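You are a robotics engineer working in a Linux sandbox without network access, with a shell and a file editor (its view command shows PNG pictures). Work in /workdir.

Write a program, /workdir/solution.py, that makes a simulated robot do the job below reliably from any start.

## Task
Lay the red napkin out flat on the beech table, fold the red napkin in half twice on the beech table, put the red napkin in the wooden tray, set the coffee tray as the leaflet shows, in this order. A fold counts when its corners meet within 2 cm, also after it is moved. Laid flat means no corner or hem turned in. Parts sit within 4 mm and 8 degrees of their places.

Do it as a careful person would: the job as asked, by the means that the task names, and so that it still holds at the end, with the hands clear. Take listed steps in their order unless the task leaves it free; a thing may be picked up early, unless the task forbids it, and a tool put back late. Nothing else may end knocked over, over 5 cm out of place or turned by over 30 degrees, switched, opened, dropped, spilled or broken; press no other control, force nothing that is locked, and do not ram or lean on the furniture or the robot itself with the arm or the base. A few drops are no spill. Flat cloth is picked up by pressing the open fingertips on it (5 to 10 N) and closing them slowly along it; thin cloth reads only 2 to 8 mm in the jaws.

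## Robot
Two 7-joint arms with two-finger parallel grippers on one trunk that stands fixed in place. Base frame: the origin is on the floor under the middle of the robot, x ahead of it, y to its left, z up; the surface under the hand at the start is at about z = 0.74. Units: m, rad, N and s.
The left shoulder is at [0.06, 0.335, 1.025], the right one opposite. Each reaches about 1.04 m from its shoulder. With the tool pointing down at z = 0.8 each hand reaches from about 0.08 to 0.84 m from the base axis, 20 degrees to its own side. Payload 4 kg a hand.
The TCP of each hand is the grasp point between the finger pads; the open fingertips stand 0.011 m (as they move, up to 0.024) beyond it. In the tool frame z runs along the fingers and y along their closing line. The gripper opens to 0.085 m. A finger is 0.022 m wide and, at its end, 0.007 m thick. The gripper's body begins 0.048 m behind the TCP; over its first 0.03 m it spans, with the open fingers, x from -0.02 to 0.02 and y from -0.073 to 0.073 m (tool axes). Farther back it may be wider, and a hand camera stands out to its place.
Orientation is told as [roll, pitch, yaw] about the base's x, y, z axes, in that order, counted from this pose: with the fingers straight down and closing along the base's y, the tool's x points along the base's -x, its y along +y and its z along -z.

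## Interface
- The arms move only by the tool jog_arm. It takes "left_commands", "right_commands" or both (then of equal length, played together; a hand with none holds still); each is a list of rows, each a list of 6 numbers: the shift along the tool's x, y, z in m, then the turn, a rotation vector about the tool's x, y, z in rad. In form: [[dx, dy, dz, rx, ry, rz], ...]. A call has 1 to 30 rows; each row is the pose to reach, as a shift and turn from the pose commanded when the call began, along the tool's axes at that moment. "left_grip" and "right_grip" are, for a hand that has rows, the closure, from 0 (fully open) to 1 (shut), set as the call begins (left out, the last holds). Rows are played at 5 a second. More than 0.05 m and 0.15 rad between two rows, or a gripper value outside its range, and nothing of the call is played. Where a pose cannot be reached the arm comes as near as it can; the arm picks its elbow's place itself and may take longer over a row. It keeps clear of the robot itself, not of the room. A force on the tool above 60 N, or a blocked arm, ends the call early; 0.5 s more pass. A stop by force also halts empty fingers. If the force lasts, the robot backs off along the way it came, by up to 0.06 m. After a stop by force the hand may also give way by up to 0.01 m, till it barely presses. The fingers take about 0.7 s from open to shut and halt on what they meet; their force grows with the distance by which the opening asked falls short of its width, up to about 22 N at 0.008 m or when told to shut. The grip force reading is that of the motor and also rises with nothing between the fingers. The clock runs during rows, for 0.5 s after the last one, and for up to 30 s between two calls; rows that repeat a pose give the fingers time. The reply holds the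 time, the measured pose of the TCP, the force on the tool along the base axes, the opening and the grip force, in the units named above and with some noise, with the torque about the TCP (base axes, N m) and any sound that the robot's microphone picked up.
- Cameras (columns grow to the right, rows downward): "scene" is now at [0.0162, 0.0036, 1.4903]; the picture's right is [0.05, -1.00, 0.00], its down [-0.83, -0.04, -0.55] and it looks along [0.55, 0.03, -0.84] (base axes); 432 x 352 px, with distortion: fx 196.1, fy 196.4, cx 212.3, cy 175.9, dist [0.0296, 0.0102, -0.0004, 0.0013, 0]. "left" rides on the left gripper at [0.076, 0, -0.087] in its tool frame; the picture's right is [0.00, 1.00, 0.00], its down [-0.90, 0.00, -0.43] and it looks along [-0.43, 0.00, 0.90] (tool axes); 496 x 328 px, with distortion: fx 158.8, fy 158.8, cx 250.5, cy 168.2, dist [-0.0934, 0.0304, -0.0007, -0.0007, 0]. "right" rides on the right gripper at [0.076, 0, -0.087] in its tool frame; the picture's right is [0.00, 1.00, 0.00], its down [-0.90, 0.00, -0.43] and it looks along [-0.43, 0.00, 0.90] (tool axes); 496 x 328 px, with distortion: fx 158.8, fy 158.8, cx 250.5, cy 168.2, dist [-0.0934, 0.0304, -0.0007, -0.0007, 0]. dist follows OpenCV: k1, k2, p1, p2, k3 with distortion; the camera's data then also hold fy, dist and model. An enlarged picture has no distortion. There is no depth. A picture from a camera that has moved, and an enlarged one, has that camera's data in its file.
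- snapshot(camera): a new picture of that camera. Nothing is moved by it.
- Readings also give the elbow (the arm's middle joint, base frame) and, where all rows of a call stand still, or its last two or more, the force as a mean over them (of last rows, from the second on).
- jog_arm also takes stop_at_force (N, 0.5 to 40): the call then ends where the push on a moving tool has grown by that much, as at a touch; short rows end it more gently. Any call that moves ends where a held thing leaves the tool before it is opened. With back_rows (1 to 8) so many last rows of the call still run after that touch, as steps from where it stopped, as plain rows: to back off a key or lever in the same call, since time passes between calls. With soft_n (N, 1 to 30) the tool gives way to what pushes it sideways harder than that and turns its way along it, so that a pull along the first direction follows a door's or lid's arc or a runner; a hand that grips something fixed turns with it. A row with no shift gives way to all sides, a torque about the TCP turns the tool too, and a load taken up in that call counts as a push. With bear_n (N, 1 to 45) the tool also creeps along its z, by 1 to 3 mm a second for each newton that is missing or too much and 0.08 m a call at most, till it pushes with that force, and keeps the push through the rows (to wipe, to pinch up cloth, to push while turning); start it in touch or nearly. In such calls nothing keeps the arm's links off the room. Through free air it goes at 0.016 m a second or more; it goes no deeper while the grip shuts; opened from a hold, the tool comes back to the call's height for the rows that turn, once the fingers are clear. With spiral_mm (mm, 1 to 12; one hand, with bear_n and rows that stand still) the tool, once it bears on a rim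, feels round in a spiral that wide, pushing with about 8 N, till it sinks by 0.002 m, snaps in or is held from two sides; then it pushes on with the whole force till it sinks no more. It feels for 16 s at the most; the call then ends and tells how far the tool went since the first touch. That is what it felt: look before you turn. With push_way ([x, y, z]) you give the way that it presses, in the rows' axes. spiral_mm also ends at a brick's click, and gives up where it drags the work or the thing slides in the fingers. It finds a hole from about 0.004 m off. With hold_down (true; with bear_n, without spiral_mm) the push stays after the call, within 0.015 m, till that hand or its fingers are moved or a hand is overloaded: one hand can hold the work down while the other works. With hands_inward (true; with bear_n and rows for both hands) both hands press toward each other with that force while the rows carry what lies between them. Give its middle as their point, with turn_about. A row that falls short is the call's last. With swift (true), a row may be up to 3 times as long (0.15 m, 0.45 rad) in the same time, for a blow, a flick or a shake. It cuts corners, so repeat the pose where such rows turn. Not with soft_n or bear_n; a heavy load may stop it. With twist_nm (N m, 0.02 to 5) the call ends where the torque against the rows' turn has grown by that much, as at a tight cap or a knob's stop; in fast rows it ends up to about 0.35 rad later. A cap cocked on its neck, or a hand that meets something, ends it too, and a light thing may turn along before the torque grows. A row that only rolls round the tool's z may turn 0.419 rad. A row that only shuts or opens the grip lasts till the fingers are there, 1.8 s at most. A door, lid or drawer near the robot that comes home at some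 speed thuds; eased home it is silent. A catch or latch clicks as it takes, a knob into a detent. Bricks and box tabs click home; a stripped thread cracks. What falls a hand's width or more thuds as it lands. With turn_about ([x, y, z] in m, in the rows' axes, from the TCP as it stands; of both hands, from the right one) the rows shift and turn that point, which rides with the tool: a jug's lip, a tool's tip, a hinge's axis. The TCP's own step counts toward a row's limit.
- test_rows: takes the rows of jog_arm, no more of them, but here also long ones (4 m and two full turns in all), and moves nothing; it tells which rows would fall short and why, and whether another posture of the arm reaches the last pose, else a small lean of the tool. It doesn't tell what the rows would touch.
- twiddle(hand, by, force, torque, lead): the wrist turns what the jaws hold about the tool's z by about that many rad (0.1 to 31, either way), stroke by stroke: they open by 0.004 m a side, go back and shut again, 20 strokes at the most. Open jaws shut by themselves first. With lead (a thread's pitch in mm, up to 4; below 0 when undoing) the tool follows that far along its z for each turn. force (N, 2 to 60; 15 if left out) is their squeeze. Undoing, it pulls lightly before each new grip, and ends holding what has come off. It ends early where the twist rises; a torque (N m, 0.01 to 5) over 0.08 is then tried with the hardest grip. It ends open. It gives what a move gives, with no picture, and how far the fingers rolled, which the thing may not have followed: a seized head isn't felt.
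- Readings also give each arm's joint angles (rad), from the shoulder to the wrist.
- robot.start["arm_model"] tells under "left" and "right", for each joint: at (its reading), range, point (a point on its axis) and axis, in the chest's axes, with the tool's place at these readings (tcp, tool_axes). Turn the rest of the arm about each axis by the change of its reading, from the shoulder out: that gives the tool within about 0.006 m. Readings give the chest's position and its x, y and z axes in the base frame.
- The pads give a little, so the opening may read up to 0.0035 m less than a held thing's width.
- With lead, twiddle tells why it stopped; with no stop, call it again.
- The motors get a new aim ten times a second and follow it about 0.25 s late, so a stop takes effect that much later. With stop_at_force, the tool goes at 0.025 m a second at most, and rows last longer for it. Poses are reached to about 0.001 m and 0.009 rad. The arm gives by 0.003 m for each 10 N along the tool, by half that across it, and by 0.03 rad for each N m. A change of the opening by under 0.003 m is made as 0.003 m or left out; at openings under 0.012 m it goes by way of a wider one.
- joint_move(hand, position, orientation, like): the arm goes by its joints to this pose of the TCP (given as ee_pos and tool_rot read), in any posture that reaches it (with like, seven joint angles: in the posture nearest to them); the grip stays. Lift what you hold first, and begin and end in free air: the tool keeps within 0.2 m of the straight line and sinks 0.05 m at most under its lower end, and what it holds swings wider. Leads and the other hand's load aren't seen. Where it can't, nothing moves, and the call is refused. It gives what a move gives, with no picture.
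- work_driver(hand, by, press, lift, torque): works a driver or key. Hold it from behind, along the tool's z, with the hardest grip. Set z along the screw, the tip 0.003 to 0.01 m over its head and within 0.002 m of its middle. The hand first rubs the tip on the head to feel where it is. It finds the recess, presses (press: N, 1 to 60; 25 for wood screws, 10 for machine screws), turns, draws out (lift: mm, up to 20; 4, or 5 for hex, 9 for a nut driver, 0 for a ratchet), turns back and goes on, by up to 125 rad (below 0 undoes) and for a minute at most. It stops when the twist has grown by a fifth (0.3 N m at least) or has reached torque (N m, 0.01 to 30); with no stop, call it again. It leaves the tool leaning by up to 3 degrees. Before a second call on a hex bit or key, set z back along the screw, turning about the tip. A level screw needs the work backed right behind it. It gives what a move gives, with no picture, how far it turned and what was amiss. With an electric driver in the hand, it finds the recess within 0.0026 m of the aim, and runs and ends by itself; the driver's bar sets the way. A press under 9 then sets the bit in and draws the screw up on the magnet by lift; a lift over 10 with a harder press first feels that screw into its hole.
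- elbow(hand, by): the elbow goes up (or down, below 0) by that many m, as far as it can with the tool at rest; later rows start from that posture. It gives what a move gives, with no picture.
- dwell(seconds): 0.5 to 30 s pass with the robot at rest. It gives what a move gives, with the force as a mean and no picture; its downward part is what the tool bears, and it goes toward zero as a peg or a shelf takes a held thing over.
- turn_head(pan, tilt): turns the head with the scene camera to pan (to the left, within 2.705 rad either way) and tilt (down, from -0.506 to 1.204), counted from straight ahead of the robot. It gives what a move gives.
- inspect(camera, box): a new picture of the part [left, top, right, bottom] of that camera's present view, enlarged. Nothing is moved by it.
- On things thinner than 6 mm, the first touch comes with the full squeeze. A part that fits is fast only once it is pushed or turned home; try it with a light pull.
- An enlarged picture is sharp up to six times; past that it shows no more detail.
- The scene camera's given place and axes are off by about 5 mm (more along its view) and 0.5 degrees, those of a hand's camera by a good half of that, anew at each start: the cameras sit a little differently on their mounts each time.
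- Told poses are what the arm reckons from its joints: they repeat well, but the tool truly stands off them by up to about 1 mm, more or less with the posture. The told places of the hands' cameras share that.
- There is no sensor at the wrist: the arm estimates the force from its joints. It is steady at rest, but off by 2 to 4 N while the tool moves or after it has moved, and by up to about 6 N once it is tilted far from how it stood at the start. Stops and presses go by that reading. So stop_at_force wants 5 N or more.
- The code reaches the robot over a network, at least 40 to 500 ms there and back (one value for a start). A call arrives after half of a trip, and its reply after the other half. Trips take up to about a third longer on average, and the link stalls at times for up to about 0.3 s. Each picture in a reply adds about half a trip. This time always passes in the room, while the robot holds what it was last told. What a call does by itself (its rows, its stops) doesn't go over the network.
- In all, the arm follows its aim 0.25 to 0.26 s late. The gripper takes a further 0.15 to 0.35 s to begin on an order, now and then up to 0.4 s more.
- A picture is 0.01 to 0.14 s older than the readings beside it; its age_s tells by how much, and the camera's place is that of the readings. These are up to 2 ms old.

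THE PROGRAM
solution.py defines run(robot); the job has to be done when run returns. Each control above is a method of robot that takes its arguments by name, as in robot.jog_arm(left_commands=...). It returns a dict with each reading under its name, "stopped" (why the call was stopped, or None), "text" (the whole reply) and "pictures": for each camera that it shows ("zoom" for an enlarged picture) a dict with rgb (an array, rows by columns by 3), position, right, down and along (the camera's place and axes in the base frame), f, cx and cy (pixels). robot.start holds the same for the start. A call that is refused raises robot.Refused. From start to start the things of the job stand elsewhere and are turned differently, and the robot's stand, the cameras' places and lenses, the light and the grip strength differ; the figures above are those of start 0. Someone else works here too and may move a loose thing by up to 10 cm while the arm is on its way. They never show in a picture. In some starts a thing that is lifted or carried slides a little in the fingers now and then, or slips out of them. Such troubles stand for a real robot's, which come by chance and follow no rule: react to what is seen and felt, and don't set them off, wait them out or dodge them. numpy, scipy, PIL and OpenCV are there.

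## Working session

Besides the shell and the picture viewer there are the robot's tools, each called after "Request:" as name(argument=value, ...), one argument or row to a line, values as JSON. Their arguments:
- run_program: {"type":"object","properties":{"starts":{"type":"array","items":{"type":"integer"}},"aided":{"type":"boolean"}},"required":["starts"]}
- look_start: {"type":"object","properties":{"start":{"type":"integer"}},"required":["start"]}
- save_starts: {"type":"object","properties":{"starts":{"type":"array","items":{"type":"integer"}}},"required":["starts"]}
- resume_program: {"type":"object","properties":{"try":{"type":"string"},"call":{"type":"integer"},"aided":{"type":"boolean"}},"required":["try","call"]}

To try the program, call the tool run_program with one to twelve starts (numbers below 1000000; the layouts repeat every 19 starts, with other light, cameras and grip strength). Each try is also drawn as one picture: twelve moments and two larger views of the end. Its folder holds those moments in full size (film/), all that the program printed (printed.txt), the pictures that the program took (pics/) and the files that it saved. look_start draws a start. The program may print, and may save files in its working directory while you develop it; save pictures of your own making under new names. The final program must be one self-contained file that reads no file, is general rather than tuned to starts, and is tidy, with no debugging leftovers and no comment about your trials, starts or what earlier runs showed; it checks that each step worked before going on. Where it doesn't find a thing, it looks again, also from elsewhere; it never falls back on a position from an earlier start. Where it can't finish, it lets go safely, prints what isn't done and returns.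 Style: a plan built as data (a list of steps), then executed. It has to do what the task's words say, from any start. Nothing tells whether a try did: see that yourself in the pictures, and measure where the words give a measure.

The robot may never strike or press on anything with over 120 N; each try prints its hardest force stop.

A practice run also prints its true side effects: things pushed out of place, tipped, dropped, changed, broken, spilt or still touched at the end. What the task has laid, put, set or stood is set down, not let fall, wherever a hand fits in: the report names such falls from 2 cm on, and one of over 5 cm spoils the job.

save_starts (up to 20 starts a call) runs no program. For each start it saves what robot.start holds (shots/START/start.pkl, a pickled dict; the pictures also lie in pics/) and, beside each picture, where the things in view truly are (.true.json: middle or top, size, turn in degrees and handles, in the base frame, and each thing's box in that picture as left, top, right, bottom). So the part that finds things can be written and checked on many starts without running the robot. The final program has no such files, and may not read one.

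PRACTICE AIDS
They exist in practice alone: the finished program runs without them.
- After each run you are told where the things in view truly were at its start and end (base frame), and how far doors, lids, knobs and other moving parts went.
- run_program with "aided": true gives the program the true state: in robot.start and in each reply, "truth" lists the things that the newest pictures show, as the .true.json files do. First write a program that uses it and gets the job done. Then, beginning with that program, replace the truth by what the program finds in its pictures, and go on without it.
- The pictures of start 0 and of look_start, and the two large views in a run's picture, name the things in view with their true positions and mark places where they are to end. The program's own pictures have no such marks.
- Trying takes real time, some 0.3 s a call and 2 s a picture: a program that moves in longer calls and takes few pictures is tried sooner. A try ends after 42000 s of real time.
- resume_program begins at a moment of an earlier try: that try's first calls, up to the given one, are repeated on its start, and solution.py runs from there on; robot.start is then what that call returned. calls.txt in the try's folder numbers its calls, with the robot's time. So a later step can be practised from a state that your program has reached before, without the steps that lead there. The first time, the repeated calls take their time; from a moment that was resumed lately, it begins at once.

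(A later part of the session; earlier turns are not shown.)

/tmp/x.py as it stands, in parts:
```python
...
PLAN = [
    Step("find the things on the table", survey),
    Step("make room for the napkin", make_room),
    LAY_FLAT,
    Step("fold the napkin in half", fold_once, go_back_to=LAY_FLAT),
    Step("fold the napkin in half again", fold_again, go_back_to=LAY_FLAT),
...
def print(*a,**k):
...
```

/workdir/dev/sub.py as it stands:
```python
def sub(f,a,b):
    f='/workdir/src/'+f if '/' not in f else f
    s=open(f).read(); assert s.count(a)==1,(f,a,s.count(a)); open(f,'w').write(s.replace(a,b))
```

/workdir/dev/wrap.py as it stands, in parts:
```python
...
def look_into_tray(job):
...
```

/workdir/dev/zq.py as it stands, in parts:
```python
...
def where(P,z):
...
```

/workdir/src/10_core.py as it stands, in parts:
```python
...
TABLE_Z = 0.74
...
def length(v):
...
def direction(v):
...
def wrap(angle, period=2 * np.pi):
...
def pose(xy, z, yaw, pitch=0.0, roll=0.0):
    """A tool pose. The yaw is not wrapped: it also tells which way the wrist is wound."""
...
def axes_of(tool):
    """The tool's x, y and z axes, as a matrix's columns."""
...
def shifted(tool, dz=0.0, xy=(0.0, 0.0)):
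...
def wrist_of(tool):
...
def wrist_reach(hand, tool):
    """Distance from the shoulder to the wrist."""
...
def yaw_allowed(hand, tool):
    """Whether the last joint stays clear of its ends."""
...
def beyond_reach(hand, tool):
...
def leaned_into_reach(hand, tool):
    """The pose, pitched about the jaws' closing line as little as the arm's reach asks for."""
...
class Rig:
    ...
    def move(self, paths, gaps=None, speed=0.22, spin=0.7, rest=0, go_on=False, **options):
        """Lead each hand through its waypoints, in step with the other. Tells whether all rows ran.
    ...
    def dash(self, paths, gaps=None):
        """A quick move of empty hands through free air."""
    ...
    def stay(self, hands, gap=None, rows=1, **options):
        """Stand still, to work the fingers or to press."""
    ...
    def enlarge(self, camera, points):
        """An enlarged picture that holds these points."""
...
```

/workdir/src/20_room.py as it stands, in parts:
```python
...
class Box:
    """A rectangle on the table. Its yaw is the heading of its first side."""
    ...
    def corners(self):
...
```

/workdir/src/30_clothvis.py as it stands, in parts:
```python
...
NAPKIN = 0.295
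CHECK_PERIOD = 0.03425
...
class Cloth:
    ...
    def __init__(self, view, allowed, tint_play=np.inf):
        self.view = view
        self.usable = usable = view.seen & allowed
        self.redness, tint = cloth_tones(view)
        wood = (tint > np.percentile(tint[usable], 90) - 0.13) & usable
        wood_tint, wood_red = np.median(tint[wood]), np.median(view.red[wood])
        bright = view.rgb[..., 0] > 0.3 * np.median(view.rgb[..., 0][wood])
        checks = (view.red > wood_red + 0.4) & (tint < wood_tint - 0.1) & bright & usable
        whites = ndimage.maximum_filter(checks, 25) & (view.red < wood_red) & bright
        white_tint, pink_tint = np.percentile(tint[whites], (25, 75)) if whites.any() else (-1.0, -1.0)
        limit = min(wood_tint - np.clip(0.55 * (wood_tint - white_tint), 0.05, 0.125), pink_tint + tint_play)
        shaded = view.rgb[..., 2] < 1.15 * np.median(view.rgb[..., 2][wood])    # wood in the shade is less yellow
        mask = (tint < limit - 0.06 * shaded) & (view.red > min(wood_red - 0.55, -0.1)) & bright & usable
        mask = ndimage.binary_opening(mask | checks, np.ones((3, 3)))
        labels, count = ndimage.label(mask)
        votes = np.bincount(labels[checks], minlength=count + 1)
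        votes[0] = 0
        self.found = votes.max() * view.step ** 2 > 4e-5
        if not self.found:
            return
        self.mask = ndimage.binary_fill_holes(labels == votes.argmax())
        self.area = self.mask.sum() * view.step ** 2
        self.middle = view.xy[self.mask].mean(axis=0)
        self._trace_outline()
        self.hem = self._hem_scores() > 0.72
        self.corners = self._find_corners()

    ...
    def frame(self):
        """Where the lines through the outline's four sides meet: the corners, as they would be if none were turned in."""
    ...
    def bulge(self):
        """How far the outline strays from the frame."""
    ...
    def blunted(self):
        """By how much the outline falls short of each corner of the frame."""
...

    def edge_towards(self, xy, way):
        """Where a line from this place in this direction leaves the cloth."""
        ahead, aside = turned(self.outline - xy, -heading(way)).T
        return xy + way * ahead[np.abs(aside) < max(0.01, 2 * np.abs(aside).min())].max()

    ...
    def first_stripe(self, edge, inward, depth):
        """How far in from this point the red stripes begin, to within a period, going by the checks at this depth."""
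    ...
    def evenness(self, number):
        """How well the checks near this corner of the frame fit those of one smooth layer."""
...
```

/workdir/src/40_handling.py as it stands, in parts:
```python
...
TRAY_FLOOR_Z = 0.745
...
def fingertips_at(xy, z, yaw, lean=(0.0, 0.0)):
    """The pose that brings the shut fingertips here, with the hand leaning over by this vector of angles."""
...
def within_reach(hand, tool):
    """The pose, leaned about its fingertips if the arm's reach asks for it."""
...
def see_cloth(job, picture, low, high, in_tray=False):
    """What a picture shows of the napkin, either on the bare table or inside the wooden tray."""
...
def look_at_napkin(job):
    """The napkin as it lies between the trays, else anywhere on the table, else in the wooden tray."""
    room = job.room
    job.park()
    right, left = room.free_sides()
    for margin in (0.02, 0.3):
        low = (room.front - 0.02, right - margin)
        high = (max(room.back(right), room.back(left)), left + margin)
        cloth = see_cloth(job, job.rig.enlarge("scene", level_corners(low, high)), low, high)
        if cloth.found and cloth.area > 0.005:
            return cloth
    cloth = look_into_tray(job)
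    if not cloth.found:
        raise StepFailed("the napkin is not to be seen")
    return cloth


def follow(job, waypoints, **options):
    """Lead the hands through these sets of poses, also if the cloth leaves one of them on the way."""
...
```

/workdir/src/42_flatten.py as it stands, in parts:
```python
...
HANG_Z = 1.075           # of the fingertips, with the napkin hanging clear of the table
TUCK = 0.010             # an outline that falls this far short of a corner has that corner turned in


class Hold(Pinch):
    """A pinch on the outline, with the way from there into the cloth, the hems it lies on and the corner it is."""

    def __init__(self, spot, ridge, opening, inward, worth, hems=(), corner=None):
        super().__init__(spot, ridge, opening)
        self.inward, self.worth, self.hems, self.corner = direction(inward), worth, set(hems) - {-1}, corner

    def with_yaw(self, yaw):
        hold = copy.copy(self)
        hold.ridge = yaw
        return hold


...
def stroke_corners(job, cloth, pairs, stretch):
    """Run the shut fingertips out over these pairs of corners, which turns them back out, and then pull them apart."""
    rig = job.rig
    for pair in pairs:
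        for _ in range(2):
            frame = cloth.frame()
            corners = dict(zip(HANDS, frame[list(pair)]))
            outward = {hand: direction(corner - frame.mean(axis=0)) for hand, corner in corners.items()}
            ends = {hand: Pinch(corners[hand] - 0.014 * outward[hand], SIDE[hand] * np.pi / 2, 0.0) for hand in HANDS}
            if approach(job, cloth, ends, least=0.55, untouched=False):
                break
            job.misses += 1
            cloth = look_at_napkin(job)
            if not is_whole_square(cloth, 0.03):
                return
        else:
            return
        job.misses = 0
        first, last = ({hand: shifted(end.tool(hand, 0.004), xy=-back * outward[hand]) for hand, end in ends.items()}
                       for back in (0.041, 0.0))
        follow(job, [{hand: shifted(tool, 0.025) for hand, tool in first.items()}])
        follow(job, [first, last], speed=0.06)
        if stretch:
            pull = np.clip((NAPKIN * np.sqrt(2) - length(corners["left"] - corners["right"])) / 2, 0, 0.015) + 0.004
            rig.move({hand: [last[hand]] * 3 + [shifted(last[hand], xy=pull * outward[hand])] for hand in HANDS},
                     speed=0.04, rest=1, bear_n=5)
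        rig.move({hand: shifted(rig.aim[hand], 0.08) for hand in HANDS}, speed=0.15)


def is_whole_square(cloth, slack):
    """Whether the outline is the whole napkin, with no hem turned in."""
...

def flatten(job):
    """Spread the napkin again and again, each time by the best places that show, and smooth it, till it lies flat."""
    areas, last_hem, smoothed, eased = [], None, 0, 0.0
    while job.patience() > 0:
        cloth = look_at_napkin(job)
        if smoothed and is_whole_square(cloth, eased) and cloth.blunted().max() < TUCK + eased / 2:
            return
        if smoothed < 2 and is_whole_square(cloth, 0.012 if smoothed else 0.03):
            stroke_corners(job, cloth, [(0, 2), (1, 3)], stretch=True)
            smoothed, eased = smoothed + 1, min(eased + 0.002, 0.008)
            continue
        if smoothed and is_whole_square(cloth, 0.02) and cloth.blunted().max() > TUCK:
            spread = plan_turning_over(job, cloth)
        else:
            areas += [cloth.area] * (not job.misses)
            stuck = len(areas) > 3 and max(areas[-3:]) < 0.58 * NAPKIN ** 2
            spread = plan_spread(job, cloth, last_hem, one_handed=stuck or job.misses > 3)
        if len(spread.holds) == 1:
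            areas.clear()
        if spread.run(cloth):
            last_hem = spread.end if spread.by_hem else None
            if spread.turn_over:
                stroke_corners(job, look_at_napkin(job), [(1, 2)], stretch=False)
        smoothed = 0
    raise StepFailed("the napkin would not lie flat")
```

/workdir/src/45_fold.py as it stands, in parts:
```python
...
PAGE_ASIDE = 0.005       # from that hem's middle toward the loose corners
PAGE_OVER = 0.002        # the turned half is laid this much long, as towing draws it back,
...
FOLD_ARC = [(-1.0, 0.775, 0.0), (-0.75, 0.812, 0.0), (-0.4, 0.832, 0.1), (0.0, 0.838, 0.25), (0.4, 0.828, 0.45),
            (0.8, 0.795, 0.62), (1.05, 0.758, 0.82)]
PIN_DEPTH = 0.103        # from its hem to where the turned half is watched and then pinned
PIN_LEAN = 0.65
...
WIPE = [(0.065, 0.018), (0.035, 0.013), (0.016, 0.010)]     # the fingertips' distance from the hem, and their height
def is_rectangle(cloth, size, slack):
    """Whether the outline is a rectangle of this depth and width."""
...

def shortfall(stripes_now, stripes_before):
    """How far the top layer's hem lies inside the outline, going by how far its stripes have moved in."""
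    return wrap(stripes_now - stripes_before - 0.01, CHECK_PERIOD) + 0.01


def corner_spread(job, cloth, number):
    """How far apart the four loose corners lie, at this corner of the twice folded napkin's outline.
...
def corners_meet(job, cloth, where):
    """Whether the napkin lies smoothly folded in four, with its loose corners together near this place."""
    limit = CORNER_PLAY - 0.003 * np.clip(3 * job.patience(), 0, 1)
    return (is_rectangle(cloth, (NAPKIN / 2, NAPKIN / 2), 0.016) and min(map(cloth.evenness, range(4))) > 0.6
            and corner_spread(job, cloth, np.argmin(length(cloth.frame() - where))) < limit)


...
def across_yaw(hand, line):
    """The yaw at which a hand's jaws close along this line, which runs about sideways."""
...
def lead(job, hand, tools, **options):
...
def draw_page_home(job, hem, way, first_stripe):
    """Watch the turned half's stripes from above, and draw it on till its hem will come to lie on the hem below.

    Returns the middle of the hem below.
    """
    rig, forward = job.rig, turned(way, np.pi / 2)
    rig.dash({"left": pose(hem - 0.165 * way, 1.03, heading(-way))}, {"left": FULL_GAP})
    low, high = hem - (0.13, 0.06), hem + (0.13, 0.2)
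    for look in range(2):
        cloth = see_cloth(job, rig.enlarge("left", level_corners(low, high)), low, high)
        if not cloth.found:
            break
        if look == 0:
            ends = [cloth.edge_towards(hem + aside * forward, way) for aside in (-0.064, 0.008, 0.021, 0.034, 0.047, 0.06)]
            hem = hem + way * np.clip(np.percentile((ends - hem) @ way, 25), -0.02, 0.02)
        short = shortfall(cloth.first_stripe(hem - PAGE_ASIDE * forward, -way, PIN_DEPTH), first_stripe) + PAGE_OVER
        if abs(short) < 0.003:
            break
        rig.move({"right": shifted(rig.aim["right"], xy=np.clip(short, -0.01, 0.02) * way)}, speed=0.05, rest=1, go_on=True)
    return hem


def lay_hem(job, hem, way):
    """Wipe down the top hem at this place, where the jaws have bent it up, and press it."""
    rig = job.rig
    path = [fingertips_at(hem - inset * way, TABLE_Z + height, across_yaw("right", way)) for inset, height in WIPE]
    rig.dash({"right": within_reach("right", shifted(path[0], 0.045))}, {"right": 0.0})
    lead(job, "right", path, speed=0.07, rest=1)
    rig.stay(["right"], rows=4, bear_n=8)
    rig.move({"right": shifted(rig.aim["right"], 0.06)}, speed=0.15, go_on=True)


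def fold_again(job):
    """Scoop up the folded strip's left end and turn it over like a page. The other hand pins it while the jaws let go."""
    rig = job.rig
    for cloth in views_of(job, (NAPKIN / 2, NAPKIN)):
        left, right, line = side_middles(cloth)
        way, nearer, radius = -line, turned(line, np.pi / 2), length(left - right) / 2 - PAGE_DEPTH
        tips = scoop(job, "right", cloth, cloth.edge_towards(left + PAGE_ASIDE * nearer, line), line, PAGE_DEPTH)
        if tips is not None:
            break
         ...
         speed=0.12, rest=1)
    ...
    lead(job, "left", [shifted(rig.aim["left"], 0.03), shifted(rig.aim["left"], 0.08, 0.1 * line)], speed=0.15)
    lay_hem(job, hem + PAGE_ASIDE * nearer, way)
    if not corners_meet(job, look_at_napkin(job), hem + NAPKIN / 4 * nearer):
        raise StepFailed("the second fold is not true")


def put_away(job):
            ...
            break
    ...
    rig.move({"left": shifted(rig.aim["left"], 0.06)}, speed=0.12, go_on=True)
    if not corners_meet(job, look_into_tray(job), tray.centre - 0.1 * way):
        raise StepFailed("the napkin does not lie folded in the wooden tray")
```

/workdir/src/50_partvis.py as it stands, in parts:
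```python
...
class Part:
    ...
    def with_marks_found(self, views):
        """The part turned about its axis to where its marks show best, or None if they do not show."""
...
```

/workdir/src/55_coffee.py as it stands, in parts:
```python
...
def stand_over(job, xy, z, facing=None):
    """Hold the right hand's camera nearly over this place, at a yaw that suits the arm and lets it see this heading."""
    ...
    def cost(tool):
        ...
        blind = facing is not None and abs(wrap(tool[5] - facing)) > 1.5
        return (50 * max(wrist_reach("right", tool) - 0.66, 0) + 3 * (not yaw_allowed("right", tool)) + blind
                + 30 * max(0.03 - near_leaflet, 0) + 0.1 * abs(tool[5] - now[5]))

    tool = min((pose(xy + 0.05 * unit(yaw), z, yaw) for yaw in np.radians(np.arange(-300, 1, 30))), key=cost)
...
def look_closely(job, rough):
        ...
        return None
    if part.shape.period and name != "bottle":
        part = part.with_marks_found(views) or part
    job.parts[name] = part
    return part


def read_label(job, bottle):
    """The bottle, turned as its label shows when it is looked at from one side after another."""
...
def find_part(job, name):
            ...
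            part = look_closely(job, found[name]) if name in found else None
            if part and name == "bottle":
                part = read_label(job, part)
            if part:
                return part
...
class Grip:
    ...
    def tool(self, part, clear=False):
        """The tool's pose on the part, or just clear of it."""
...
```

```bash
cd /workdir; cat > /tmp/e2.py <<'EOF'
exec(open('dev/sub.py').read())
sub('30_clothvis.py','''        shaded = view.rgb[..., 2] < 1.15 * np.median(view.rgb[..., 2][wood])    # wood in the shade is less yellow
        mask = (tint < limit - 0.06 * shaded) & (view.red < 0) ''' if 0 else '''        shaded = view.rgb[..., 2] < 1.15 * np.median(view.rgb[..., 2][wood])    # wood in the shade is less yellow
        mask = (tint < limit - 0.06 * shaded) & (view.red > min(wood_red - 0.55, -0.1)) & bright & usable
        mask = ndimage.binary_opening(mask | checks, np.ones((3, 3)))
''','''        mask = (tint < limit) & (view.red > min(wood_red - 0.55, -0.1)) & bright & usable | checks
        shaded_wood = (tint > limit - 0.06) & (view.rgb[..., 2] < 1.15 * np.median(view.rgb[..., 2][wood])) & ~checks
        sure = ndimage.binary_opening(mask & ~shaded_wood, np.ones((3, 3)))
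        mask = ndimage.binary_opening(mask, np.ones((3, 3))) & ndimage.grey_closing(sure, 13)
''')
sub('30_clothvis.py','''    def edge_towards(self, xy, way):''','''    def confirmed(self):
        """For each corner of the frame, whether the pattern shows a true corner there."""
        return np.array([any(length(corner.xy - xy) < 0.02 for corner in self.corners) for xy in self.frame()])

    def edge_towards(self, xy, way):''')

# flatten
sub('42_flatten.py','''TUCK = 0.010             # an outline that falls this far short of a corner has that corner turned in
''','''TUCK = 0.006             # an outline that falls this far short of a corner has it turned in, unless its pattern shows
''')
sub('42_flatten.py','''            pull = np.clip((NAPKIN * np.sqrt(2) - length(corners["left"] - corners["right"])) / 2, 0, 0.015) + 0.004
''','''            diagonal = length(ends["left"].spot - ends["right"].spot) + 2 * STROKE_END
            pull = np.clip((NAPKIN * np.sqrt(2) - diagonal) / 2, 0, 0.015) + 0.002
''')
sub('42_flatten.py','corners[hand] - 0.014 * outward[hand]','corners[hand] - STROKE_END * outward[hand]')
sub('42_flatten.py','''

class Hold(Pinch):''','''STROKE_END = 0.014       # from a corner to where the fingertips stop that stroke it


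class Hold(Pinch):''')
sub('42_flatten.py','''def flatten(job):''','''def has_tuck(cloth, slack):
    """Whether a corner is turned in."""
    return (cloth.blunted() > np.where(cloth.confirmed(), TUCK + 0.004 + slack / 2, TUCK + slack / 4)).any()


def needs_no_smoothing(cloth):
    diagonals = length(cloth.frame()[:2] - cloth.frame()[2:])
    return (is_whole_square(cloth, -0.003) and cloth.confirmed().all() and cloth.bulge() < 0.009
            and np.ptp(diagonals) < 0.015)


def flatten(job):''')
sub('42_flatten.py','''        if smoothed and is_whole_square(cloth, eased) and cloth.blunted().max() < TUCK + eased / 2:
''','''        if (smoothed or needs_no_smoothing(cloth)) and is_whole_square(cloth, eased) and not has_tuck(cloth, eased):
''')
sub('42_flatten.py','is_whole_square(cloth, 0.02) and cloth.blunted().max() > TUCK:','is_whole_square(cloth, 0.02) and has_tuck(cloth, eased):')

# fold
sub('45_fold.py','''            (0.8, 0.795, 0.62), (1.05, 0.758, 0.82)]
''','''            (0.7, 0.797, 0.62), (0.9, 0.758, 0.82)]
CREASE_TO_HEM = 0.1445   # when the turned half lies right
''')
sub('45_fold.py','''def shortfall(stripes_now, stripes_before):
    """How far the top layer's hem lies inside the outline, going by how far its stripes have moved in."""
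    return wrap(stripes_now - stripes_before - 0.01, CHECK_PERIOD) + 0.01
''','''def shortfall(stripes_now, stripes_before, roughly=0.01):
    """How far the top layer's hem lies inside the outline, going by how far its stripes have moved in."""
    return wrap(stripes_now - stripes_before - roughly, CHECK_PERIOD) + roughly
''')
sub('45_fold.py','''    return (is_rectangle(cloth, (NAPKIN / 2, NAPKIN / 2), 0.016) and min(map(cloth.evenness, range(4))) > 0.6
            and corner_spread(job, cloth, np.argmin(length(cloth.frame() - where))) < limit)
''','''    if not is_rectangle(cloth, (NAPKIN / 2, NAPKIN / 2), 0.016):
        return False
    loose = np.argmin(length(cloth.frame() - where))
    return (min(map(cloth.evenness, range(4))) > 0.4 and cloth.evenness(loose) > 0.77
            and corner_spread(job, cloth, loose) < limit)
''')
sub('45_fold.py','''    """Watch the turned half's stripes from above, and draw it on till its hem will come to lie on the hem below.

    Returns the middle of the hem below.''','''    """Watch the turned half from above, and draw it on till its hem will come to lie on the hem below.

    The crease's place tells roughly how far that is, the stripes tell it exactly. Returns the middle of the hem below.''')
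sub('45_fold.py','''    for look in range(2):
        cloth = see_cloth(job, rig.enlarge("left"''','''    for look in range(3):
        cloth = see_cloth(job, rig.enlarge("left"''')
sub('45_fold.py','''        short = shortfall(cloth.first_stripe(hem - PAGE_ASIDE * forward, -way, PIN_DEPTH), first_stripe) + PAGE_OVER
        if abs(short) < 0.003:
            break
        rig.move({"right": shifted(rig.aim["right"], xy=np.clip(short, -0.01, 0.02) * way)}, speed=0.05, rest=1, go_on=True)
''','''        crease = np.median([(hem - cloth.edge_towards(hem + aside * forward, -way)) @ way for aside in (-0.04, 0, 0.04)])
        roughly = 0.002 + 1.4 * (crease - CREASE_TO_HEM)
        short = shortfall(cloth.first_stripe(hem - PAGE_ASIDE * forward, -way, PIN_DEPTH), first_stripe, roughly) + PAGE_OVER
        if short < 0.0025:
            break
        rig.move({"right": shifted(rig.aim["right"], xy=min(short, 0.02) * way)}, speed=0.05, rest=1, go_on=True)
''')
sub('45_fold.py','''def lay_hem(job, hem, way):
    """Wipe down the top hem at this place, where the jaws have bent it up, and press it."""
    rig = job.rig
    path = [fingertips_at(hem - inset * way, TABLE_Z + height, across_yaw("right", way)) for inset, height in WIPE]
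    rig.dash({"right": within_reach("right", shifted(path[0], 0.045))}, {"right": 0.0})
    lead(job, "right", path, speed=0.07, rest=1)
    rig.stay(["right"], rows=4, bear_n=8)
    rig.move({"right": shifted(rig.aim["right"], 0.06)}, speed=0.15, go_on=True)
''','''def wipe_down(job, hand, edge, way, floor=TABLE_Z):
    """Wipe the folded napkin's top layers down toward this point of their edge, and press them."""
    rig = job.rig
    path = [fingertips_at(edge - inset * way, floor + height, across_yaw(hand, way)) for inset, height in WIPE]
    rig.dash({hand: within_reach(hand, shifted(path[0], 0.045))}, {hand: 0.0})
    lead(job, hand, path, speed=0.07, rest=1)
    rig.stay([hand], rows=4, bear_n=8)
    rig.move({hand: shifted(rig.aim[hand], 0.06)}, speed=0.15, go_on=True)
''')
sub('45_fold.py','''    lay_hem(job, hem + PAGE_ASIDE * nearer, way)
''','''    for aside in (PAGE_ASIDE, 0.05):
        wipe_down(job, "right", hem + aside * nearer, way)
''')
sub('45_fold.py','''    if not corners_meet(job, look_into_tray(job), tray.centre - 0.1 * way):
''','''    cloth = look_into_tray(job)
    if is_rectangle(cloth, (NAPKIN / 2, NAPKIN / 2), 0.025):
        loose = min(cloth.frame(), key=lambda corner: corner @ way)
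        outward = direction(loose - cloth.middle)
        wipe_down(job, "left", loose - 0.008 * outward, outward, TRAY_FLOOR_Z)
    if not corners_meet(job, look_into_tray(job), tray.centre - 0.1 * way):
''')

# bottle
sub('55_coffee.py','''    if part.shape.period and name != "bottle":
        part = part.with_marks_found(views) or part
''','''    if name == "bottle":
        return read_label(job, part)
    if part.shape.period:
        part = part.with_marks_found(views) or part
''')
sub('55_coffee.py','''            if part and name == "bottle":
                part = read_label(job, part)
''','')
EOF
python3 /tmp/e2.py; python3 dev/ev.py | head -1; grep -n "def leaned_into_reach" -A22 src/10_core.py; grep -n "def yaw_allowed" -B8 -A8 src/10_core.py; sed -n 175,225p src/50_partvis.py; grep -n "shortfall\|lay_hem\|_wrap('" dev/*.py | cut -c1-170 | grep -v "^dev/w[a1]"
```

```text
28>6 18>4 19>4 43>4 27>4 18>3 34>5 18>5 18>3 27>3 41>2 39>36 30>3 26>3 32>5 05>2 36>28 49>4 32>7 30>6 31>7
116:def leaned_into_reach(hand, tool):
117-    """The pose, pitched about the jaws' closing line as little as the arm's reach asks for."""
118-    if not beyond_reach(hand, tool):
119-        return tool.copy()
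120-    options = [tool + np.array([0, 0, 0, 0, lean, 0]) for lean in sorted(np.linspace(-0.3, 0.3, 21), key=abs)]
121-    return min(options, key=lambda option: beyond_reach(hand, option))
122-
123-
124-def lattice(moves, reach):
125-    """All sums of the moves, each taken from -reach to reach times."""
126-    counts = np.indices([2 * reach + 1] * len(moves)).reshape(len(moves), -1).T - reach
127-    return counts @ moves
128-
129-
130-# ---------------------------------------------------------------- pictures
131-
132-class Picture:
133-    """A camera picture and its projection."""
134-
135-    def __init__(self, data):
136-        self.rgb = data["rgb"]
137-        self.position = np.array(data["position"], float)
138-        self.axes = np.array([data["right"], data["down"], data["along"]], float)
98-
99-
100-def middle_yaw(hand, xy):
101-    """The tool's yaw that leaves the last joint most room, with the wrist over this place."""
102-    bearing = np.arctan2(SIDE[hand] * xy[1] - 0.335, xy[0] - 0.06)
103-    return SIDE[hand] * (2.75 + max(1.1 * bearing, -0.9))
104-
105-
106:def yaw_allowed(hand, tool):
107-    """Whether the last joint stays clear of its ends."""
108-    return abs(tool[5] - middle_yaw(hand, wrist_of(tool))) < 2.45 + 0.5 * abs(tool[3])
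109-
110-
111-def beyond_reach(hand, tool):
112-    reach = wrist_reach(hand, tool)
113-    return max(WRIST_NEAREST - reach, reach - WRIST_FARTHEST, 0.0)
114-
        """The pose near this one that matches best. Its first so many of x, y, z and two tilts may change."""
        part = self.best_of(lattice(FREEDOMS[:2] * 0.001, round(reach / 0.001)), views)
        for step in (0.001, 0.0005, 0.00025):
            for _ in range(12):
                before, part = part.score, part.best_of(lattice(FREEDOMS[:free] * step, 1), views)
                if part.score < before + 1e-4:
                    break
        return part

    def fitted_freely(self, views):
        """The same for a pose that is only roughly known in all five."""
        part = self
        for step in (0.004, 0.003, 0.002):
            part = part.best_of(lattice(FREEDOMS * step, 3), views)
        return part.fitted(views, 0.001, free=5)

    def with_marks_found(self, views):
        """The part turned about its axis to where its marks show best, or None if they do not show."""
        shape = self.shape
        angles = np.radians(np.arange(-180, 180)) * shape.period / (2 * np.pi)
        axes = self.axes @ Rotation.from_rotvec(angles[:, None] * [0, 0, 1]).as_matrix()
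        points, tangents = (part @ np.swapaxes(axes, -1, -2) for part in shape.marks)
        total = 0
        for view in views:
            facing = axes @ shape.marks_face @ direction(view.picture.position - self.foot) > 0.25
            scores = view.edge_support(self.foot + points, tangents).mean(axis=1) * facing
            if shape.mark_tint:
                name, first, last = shape.mark_tint
                probes = self.foot + line_of_points(first, last)[0] @ np.swapaxes(axes, -1, -2)
                scores = scores * ramp(view.tint(name, probes).mean(axis=1), 0, 0.5)
            total = total + ndimage.gaussian_filter1d(scores, 2, mode="wrap")
        return Part(self.name, self.foot, axes[np.argmax(total)], self.score) if total.max() > 0.25 else None


def upright(turn):
    return Rotation.from_rotvec((0, 0, turn)).as_matrix()


def parts_in(view, feet, names):
    """Those of these parts that stand at any of these places. The plainest are found first and then left out."""
    found = {}
    for name in sorted(names, key=("saucer", "dish", "cup", "lid", "bottle", "tumbler").index):
        scores = SHAPES[name].match(feet, np.eye(3)[None], [view])
        part = Part(name, feet[np.argmax(scores)], np.eye(3)).fitted([view], 0.002)
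        if part.score > SHAPES[name].least:
            found[name] = part
            view.blank(part.bounds(0.002))
    return found


def fallen_part_in(view, middles, name):
dev/mock2.py:11:old=S['lay_hem']
dev/mock2.py:13:S['lay_hem']=lh
dev/wrap.py:73:_shortfall=shortfall
dev/wrap.py:74:def shortfall(a,b):
dev/wrap.py:75:    o=_shortfall(a,b); log('SHORT',r3(1000*o,1)); return o
dev/wrapc.py:30:_wrap('look_over',lambda o,job,xy: log('OVER',r3(xy),[vs_truth(p) for p in o.values()]))
dev/wrapc.py:31:_wrap('look_closely',lambda o,job,r: log('CLOSE',r.name,o and vs_truth(o),o and 'goal off %s'%r3(1000*(o.foot-place_of(job,r.name).foot),1)))
dev/wrapc.py:32:_wrap('choose_grip',lambda o,job,p,g: log('GRIP',p.name,'yaw',round(np.degrees(o[0].yaw)),'pitch',r3(o[0].pitch),'twist',r3(o[1])))
dev/wrapc.py:33:_wrap('pick_up',lambda o,job,p,g: log('PICK',p.name,o,job.rig.gap('right')))
dev/wrapc.py:36:_wrap('gauge_camera',lambda o,job: log('GAUGE',r3(1000*job.rig.camera_error['right'],1),_tray(job)))
dev/wrapc.py:37:_wrap('track_coffee_tray',lambda o,job: log('TRACK',o,_tray(job)))
dev/wrapc.py:38:_wrap('ring_in',lambda o,P,xy,r,reach: log('  ring',r,None if o is None else r3(1000*(o-xy),1)))
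dev/wrapc.py:43:_wrap('sight_place',_sight)
dev/wu.py:23:_wrap('look_for_fallen',lambda o,job,name,xy: log('FALLEN',name,o and ('%.2f'%o.score,r3(o.middle),r3(o.axes[:,2],2))))
```

```bash
cd /workdir; cat > /tmp/e3.py <<'EOF'
exec(open('dev/sub.py').read())
sub('55_coffee.py','''        return (50 * max(wrist_reach("right", tool) - 0.66, 0) + 3 * (not yaw_allowed("right", tool)) + blind
                + 30 * max(0.03 - near_leaflet, 0) + 0.1 * abs(tool[5] - now[5]))
''','''        leaned = leaned_into_reach("right", tool)
        return (50 * max(wrist_reach("right", tool) - 0.66, beyond_reach("right", leaned)) + abs(leaned[4]) + blind
                + 3 * (not yaw_allowed("right", leaned)) + 30 * max(0.03 - near_leaflet, 0) + 0.1 * abs(tool[5] - now[5]))
''')
EOF
python3 /tmp/e3.py; sed -i 's/^def shortfall(a,b):/def shortfall(a,b,*r):/; s/o=_shortfall(a,b); log(.SHORT.,r3(1000\*o,1))/o=_shortfall(a,b,*r); log("SHORT",r3(1000*o,1),r3(1000*np.array(r),1))/' dev/wrap.py; sed -n 73,76p dev/wrap.py; cat dev/mk.sh; grep -n "stops so far\|'stop'" dev/*.py | head -5 | cut -c1-250
cat > /tmp/st.py <<'EOF'
exec(open('/workdir/dev/t.py').read())
class R: pass
for b in [(0.258,-0.29),(0.258,-0.458),(0.258,-0.38),(0.315,-0.375),(0.305,-0.3),(0.26,-0.282),(0.25,-0.33)]:
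  for y0 in(-1.05,-2.6):
    job=R(); job.rig=R(); job.room=R(); job.room.things={'leaflet':Box(np.array([0.75,0]),0,(0.1,0.3))}; job.rig.aim={'right':pose(b,0.91,y0)}; out=[]
    job.rig.dash=lambda p,g=None: out.append(p['right'][-1])
    stand_over(job,np.array(b)-(0.1,0),0.88,0.0); t=out[0]; cam=t[:3]+axes_of(t)@[0.076,0,-0.087]
    print(b,y0,t.round(2),'reach %.3f'%wrist_reach('right',t),'wrist r %.2f'%length(wrist_of(t)[:2]),'facing %.2f'%-direction(cam-[*b,0.744])[0],yaw_allowed('right',t))
EOF
python3 /tmp/st.py
```

```text
_shortfall=shortfall
def shortfall(a,b,*r):
    o=_shortfall(a,b,*r); log("SHORT",r3(1000*o,1),r3(1000*np.array(r),1)); return o
_home=draw_page_home
#!/bin/bash
# mk.sh experiment.py
cd /workdir; cat src/[1-8]*.py dev/wrap.py dev/wrapc.py dev/draw.py "$1" > solution.py; python3 -m py_compile solution.py && python3 -m pyflakes solution.py 2>/dev/null | grep -v redefinition | head
(0.258, -0.29) -1.05 [ 0.2  -0.32  0.88  0.    0.27 -0.52] reach 0.263 wrist r 0.45 facing 0.38 True
(0.258, -0.29) -2.6 [ 0.2  -0.32  0.88  0.    0.27 -0.52] reach 0.263 wrist r 0.45 facing 0.38 True
(0.258, -0.458) -1.05 [ 0.16 -0.51  0.88  0.    0.03 -1.57] reach 0.265 wrist r 0.54 facing 0.40 True
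(0.258, -0.458) -2.6 [ 0.16 -0.51  0.88  0.    0.03 -1.57] reach 0.265 wrist r 0.54 facing 0.40 True
(0.258, -0.38) -1.05 [ 0.16 -0.43  0.88  0.    0.3  -1.57] reach 0.259 wrist r 0.55 facing 0.38 True
(0.258, -0.38) -2.6 [ 0.16 -0.43  0.88  0.    0.3  -1.57] reach 0.259 wrist r 0.55 facing 0.38 True
(0.315, -0.375) -1.05 [ 0.24 -0.42  0.88  0.    0.03 -1.05] reach 0.264 wrist r 0.49 facing 0.44 True
(0.315, -0.375) -2.6 [ 0.24 -0.42  0.88  0.    0.03 -1.05] reach 0.264 wrist r 0.49 facing 0.44 True
(0.305, -0.3) -1.05 [ 0.25 -0.32  0.88  0.    0.06 -0.52] reach 0.262 wrist r 0.43 facing 0.46 True
(0.305, -0.3) -2.6 [ 0.25 -0.32  0.88  0.    0.06 -0.52] reach 0.262 wrist r 0.43 facing 0.46 True
(0.26, -0.282) -1.05 [ 0.2  -0.31  0.88  0.    0.27 -0.52] reach 0.265 wrist r 0.44 facing 0.38 True
(0.26, -0.282) -2.6 [ 0.2  -0.31  0.88  0.    0.27 -0.52] reach 0.265 wrist r 0.44 facing 0.38 True
(0.25, -0.33) -1.05 [ 0.18 -0.37  0.88  0.    0.3  -1.05] reach 0.250 wrist r 0.50 facing 0.38 True
(0.25, -0.33) -2.6 [ 0.18 -0.37  0.88  0.    0.3  -1.05] reach 0.250 wrist r 0.50 facing 0.38 True
```

```bash
cd /workdir; grep -n "stops so far\|text" dev/wrap.py | head -5 | cut -c1-260; cat src/90_plan.py > /tmp/x.py; cat dev/wu.py >> /tmp/x.py; cat >> /tmp/x.py <<'EOF'
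PLAN[:]=[PLAN[0],PLAN[7],PLAN[13],PLAN[14]]
EOF
dev/mk.sh /tmp/x.py
```

```text
25:            ex=[l for l in o['text'].split('\n') if l and not l.startswith(('left_','right_','time','chest','head','left joints','right joints'))]
```

Request:
run_program(
  starts=[211,204,201],
  aided=true,
)

```text
start 211: the program ran to its end; ended at 83 s after 46 calls; force stops 0; side effects: none; picture: runs/044_start211/film.png
truly, at the start (base frame, m): red napkin middle [0.491, -0.089, 0.761], its own corners [[0.479, -0.089, 0.74], [0.573, -0.099, 0.746], [0.446, -0.112, 0.765], [0.361, -0.079, 0.741]], 21% lying open; beech table top [0.6, -0.07, 0.74], turned -90.0 degrees; wooden tray inside top [0.385, 0.294, 0.745], turned -91.0 degrees; copper coffee tray middle [0.302, -0.441, 0.745], turned -90.0 degrees; coffee saucer middle [0.54, -0.327, 0.754], turned -78.0 degrees; small water tumbler middle [0.441, -0.319, 0.78], turned -78.0 degrees; brass sweet dish middle [0.462, -0.398, 0.757], turned -78.0 degrees; lemon cologne bottle middle [0.493, -0.453, 0.784], turned -78.0 degrees; guest cup middle [0.577, -0.452, 0.772], turned -78.0 degrees; domed dish lid middle [0.486, -0.515, 0.767], turned -78.0 degrees; crockery tray middle [0.52, -0.405, 0.744], turned -78.0 degrees; coffee tray leaflet middle [0.657, -0.023, 0.873], turned -86.0 degrees; wooden tray middle [0.385, 0.294, 0.754], turned -91.0 degrees
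truly, at the end (base frame, m): red napkin middle [0.491, -0.089, 0.761], its own corners [[0.479, -0.089, 0.74], [0.573, -0.099, 0.746], [0.446, -0.112, 0.765], [0.361, -0.079, 0.741]], 21% lying open; beech table top [0.6, -0.07, 0.74], turned -90.0 degrees; wooden tray inside top [0.385, 0.294, 0.745], turned -91.0 degrees; copper coffee tray middle [0.302, -0.441, 0.745], turned -90.0 degrees; coffee saucer middle [0.54, -0.327, 0.754], turned -78.0 degrees; small water tumbler middle [0.441, -0.319, 0.78], turned -78.0 degrees; brass sweet dish middle [0.462, -0.398, 0.757], turned -78.0 degrees; lemon cologne bottle middle [0.258, -0.458, 0.784], turned -90.0 degrees; guest cup middle [0.577, -0.452, 0.772], turned -78.0 degrees; domed dish lid middle [0.486, -0.515, 0.767], turned -78.0 degrees; wooden tray middle [0.385, 0.294, 0.754], turned -91.0 degrees; crockery tray middle [0.52, -0.405, 0.744], turned -78.0 degrees
end 83 real 548;

start 204: the program ran to its end; ended at 81 s after 47 calls; force stops 0; side effects: none; picture: runs/044_start204/film.png
truly, at the start (base frame, m): red napkin middle [0.363, -0.114, 0.758], its own corners [[0.373, -0.104, 0.741], [0.487, -0.116, 0.742], [0.338, -0.164, 0.773], [0.219, -0.091, 0.741]], 27% lying open; beech table top [0.6, -0.07, 0.74], turned -90.0 degrees; wooden tray inside top [0.376, 0.291, 0.745], turned -103.0 degrees; copper coffee tray middle [0.303, -0.366, 0.745], turned -84.0 degrees; coffee saucer middle [0.543, -0.323, 0.754], turned -75.0 degrees; small water tumbler middle [0.443, -0.32, 0.78], turned -75.0 degrees; brass sweet dish middle [0.468, -0.398, 0.757], turned -75.0 degrees; lemon cologne bottle middle [0.502, -0.451, 0.784], turned -75.0 degrees; guest cup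 middle [0.618, -0.442, 0.772], turned -17.0 degrees; domed dish lid middle [0.498, -0.513, 0.767], turned -75.0 degrees; crockery tray middle [0.526, -0.402, 0.744], turned -75.0 degrees; wooden tray middle [0.376, 0.291, 0.754], turned -103.0 degrees; coffee tray leaflet middle [0.737, -0.135, 0.873], turned -81.0 degrees
truly, at the end (base frame, m): red napkin middle [0.363, -0.114, 0.758], its own corners [[0.373, -0.104, 0.741], [0.487, -0.116, 0.742], [0.338, -0.164, 0.773], [0.219, -0.091, 0.741]], 27% lying open; beech table top [0.6, -0.07, 0.74], turned -90.0 degrees; wooden tray inside top [0.376, 0.291, 0.745], turned -103.0 degrees; copper coffee tray middle [0.303, -0.366, 0.745], turned -84.0 degrees; coffee saucer middle [0.543, -0.323, 0.754], turned -75.0 degrees; small water tumbler middle [0.443, -0.32, 0.78], turned -75.0 degrees; brass sweet dish middle [0.468, -0.398, 0.757], turned -75.0 degrees; lemon cologne bottle middle [0.261, -0.388, 0.784], turned -85.0 degrees; guest cup middle [0.618, -0.442, 0.772], turned -17.0 degrees; domed dish lid middle [0.498, -0.513, 0.767], turned -75.0 degrees; wooden tray middle [0.376, 0.291, 0.754], turned -103.0 degrees; crockery tray middle [0.526, -0.402, 0.744], turned -75.0 degrees
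end 81 real 606;

start 201: the program ran to its end; ended at 61 s after 46 calls; force stops 0; side effects: none; picture: runs/044_start201/film.png
truly, at the start (base frame, m): red napkin middle [0.459, -0.019, 0.762], its own corners [[0.443, -0.025, 0.741], [0.546, -0.038, 0.741], [0.467, -0.051, 0.786], [0.35, 0.019, 0.741]], 18% lying open; beech table top [0.6, 0.03, 0.74], turned -90.0 degrees; wooden tray inside top [0.405, 0.384, 0.745], turned -89.0 degrees; copper coffee tray middle [0.302, -0.274, 0.745], turned -89.0 degrees; coffee saucer middle [0.54, -0.227, 0.754], turned -78.0 degrees; small water tumbler middle [0.441, -0.219, 0.78], turned -78.0 degrees; brass sweet dish middle [0.462, -0.298, 0.757], turned -78.0 degrees; lemon cologne bottle middle [0.493, -0.353, 0.784], turned -78.0 degrees; guest cup middle [0.609, -0.355, 0.772], turned 36.0 degrees; domed dish lid middle [0.486, -0.415, 0.767], turned -78.0 degrees; crockery tray middle [0.52, -0.305, 0.744], turned -78.0 degrees; coffee tray leaflet middle [0.675, 0.103, 0.873], turned -94.0 degrees; wooden tray middle [0.405, 0.384, 0.754], turned -89.0 degrees
truly, at the end (base frame, m): red napkin middle [0.459, -0.019, 0.762], its own corners [[0.443, -0.025, 0.741], [0.546, -0.038, 0.741], [0.467, -0.051, 0.786], [0.35, 0.019, 0.741]], 18% lying open; beech table top [0.6, 0.03, 0.74], turned -90.0 degrees; wooden tray inside top [0.405, 0.384, 0.745], turned -89.0 degrees; copper coffee tray middle [0.302, -0.274, 0.745], turned -89.0 degrees; coffee saucer middle [0.54, -0.227, 0.754], turned -78.0 degrees; small water tumbler middle [0.441, -0.219, 0.78], turned -78.0 degrees; brass sweet dish middle [0.462, -0.298, 0.757], turned -78.0 degrees; lemon cologne bottle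 middle [0.258, -0.29, 0.784], turned -86.0 degrees; guest cup middle [0.609, -0.355, 0.772], turned 36.0 degrees; domed dish lid middle [0.486, -0.415, 0.767], turned -78.0 degrees; wooden tray middle [0.405, 0.384, 0.754], turned -89.0 degrees; crockery tray middle [0.52, -0.305, 0.744], turned -78.0 degrees; coffee tray leaflet middle [0.675, 0.103, 0.873], turned -94.0 degrees
end 61 real 461;
```

```bash
cd /workdir; for s in 211 204 201; do grep -v "stops so far" runs/043_start$s/log.txt | tail -14 | sed 's/L \[.* R \[/R [/; s/ F\[.*//' | cut -c1-170; done
```

```text
grep: runs/043_start211/log.txt: No such file or directory
grep: runs/043_start204/log.txt: No such file or directory
grep: runs/043_start201/log.txt: No such file or directory
```

```bash
cd /workdir; for s in 211 204 201; do grep -v "stops so far" runs/044_start$s/log.txt | grep -v '^END' | tail -11 | sed 's/L \[.* R \[/R [/; s/ F\[.*//' | cut -c1-170; done; ls runs/044_start211/pics | tail -4
```

```text
#43 inspect right
  fit 2 2 bottle sc0.73 tilt0 err[.1,-.4,.0] turn-0 Ttilt0
  fit 2 5 bottle sc0.75 tilt1 err[-1.9,.3,-1.5] turn-0 Ttilt0
#44 jog_ 8 {'swift': True,'right_grip': 0.0} t 80.4  R [.158,-.508,.881] [0,.03,-1.57]
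#45 inspect right
  fit 1 2 bottle sc0.74 tilt0 err[-.9,.6,.0] turn-0 Ttilt0
  marks bottle sc0.74 tilt0 err[-.9,.6,.0] turn-0 Ttilt0
CLOSE bottle bottle sc0.73 tilt0 err[.1,-.4,.0] turn-0 Ttilt0 goal off [0,-.5,.0]
PRINT 80 s,done: stand the bottle on its ring,label to the front real 531
#46 jog_ 6 {'swift': True} t 83.0  R [.42,-.42,1.03] [0,0,-1.57]
PRINT 83 s,done: take the hands clear real 548
  fit 2 2 bottle sc0.74 tilt0 err[-1.7,1.0,.0] turn+1 Ttilt0
  fit 2 5 bottle sc0.78 tilt1 err[-.9,-.6,-1.5] turn+1 Ttilt0
#44 jog_ 4 {'swift': True,'right_grip': 0.0} t 71.8  R [.16,-.448,.88] [0,.24,-1.57]
#45 inspect right
  fit 1 2 bottle sc0.83 tilt0 err[-2.0,.7,.0] turn+1 Ttilt0
  marks bottle sc0.83 tilt0 err[-2.0,.7,.0] turn+1 Ttilt0
CLOSE bottle bottle sc0.74 tilt0 err[-1.7,1.0,.0] turn+1 Ttilt0 goal off [-.5,-.5,.0]
PRINT 72 s,done: stand the bottle on its ring,label to the front real 545
#46 jog_ 6 {'swift': True} t 74.7  R [.42,-.421,1.03] [0,0,-1.57]
#47 join 0 {'hand': 'right','position': [.42,-.42,1.05],'orientation': [0,0,-1.5707963267948966]} t 80.9  R [.42,-.42,1.05] [0,0,-1.57]
PRINT 81 s,done: take the hands clear real 606
  fit 2 5 bottle sc0.81 tilt1 err[1.1,.1,-1.2] turn-3 Ttilt0
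#43 jog_ 4 {'swift': True,'right_grip': 0.0} t 55.2  R [.202,-.316,.88] [0,.27,-.52]
#44 inspect right
  fit 1 2 bottle sc0.78 tilt0 err[-.4,1.0,.0] turn-3 Ttilt0
  marks bottle sc0.78 tilt0 err[-.4,1.0,.0] turn+0 Ttilt0
CLOSE bottle bottle sc0.76 tilt0 err[.1,1.2,.0] turn+0 Ttilt0 goal off [.4,1.2,.0]
PRINT 55 s,done: stand the bottle on its ring,label to the front real 432
#45 jog_ 7 {'swift': True} t 56.8  R [.201,-.316,.895] [0,.06,-.52]
     ['right hand out of reach,approached as far as the arm can: row 1 (row 1: joint 4 at its end (1 is at the shoulder); short by 0.005 m and 0.07 rad)']
#46 join 0 {'hand': 'right','position': [.42,-.42,1.05],'orientation': [0,0,-1.5707963267948966]} t 61.0  R [.42,-.42,1.05] [0,0,-1.57]
PRINT 61 s,done: take the hands clear real 461
053_zoom.json
053_zoom.png
056_zoom.json
056_zoom.png
```

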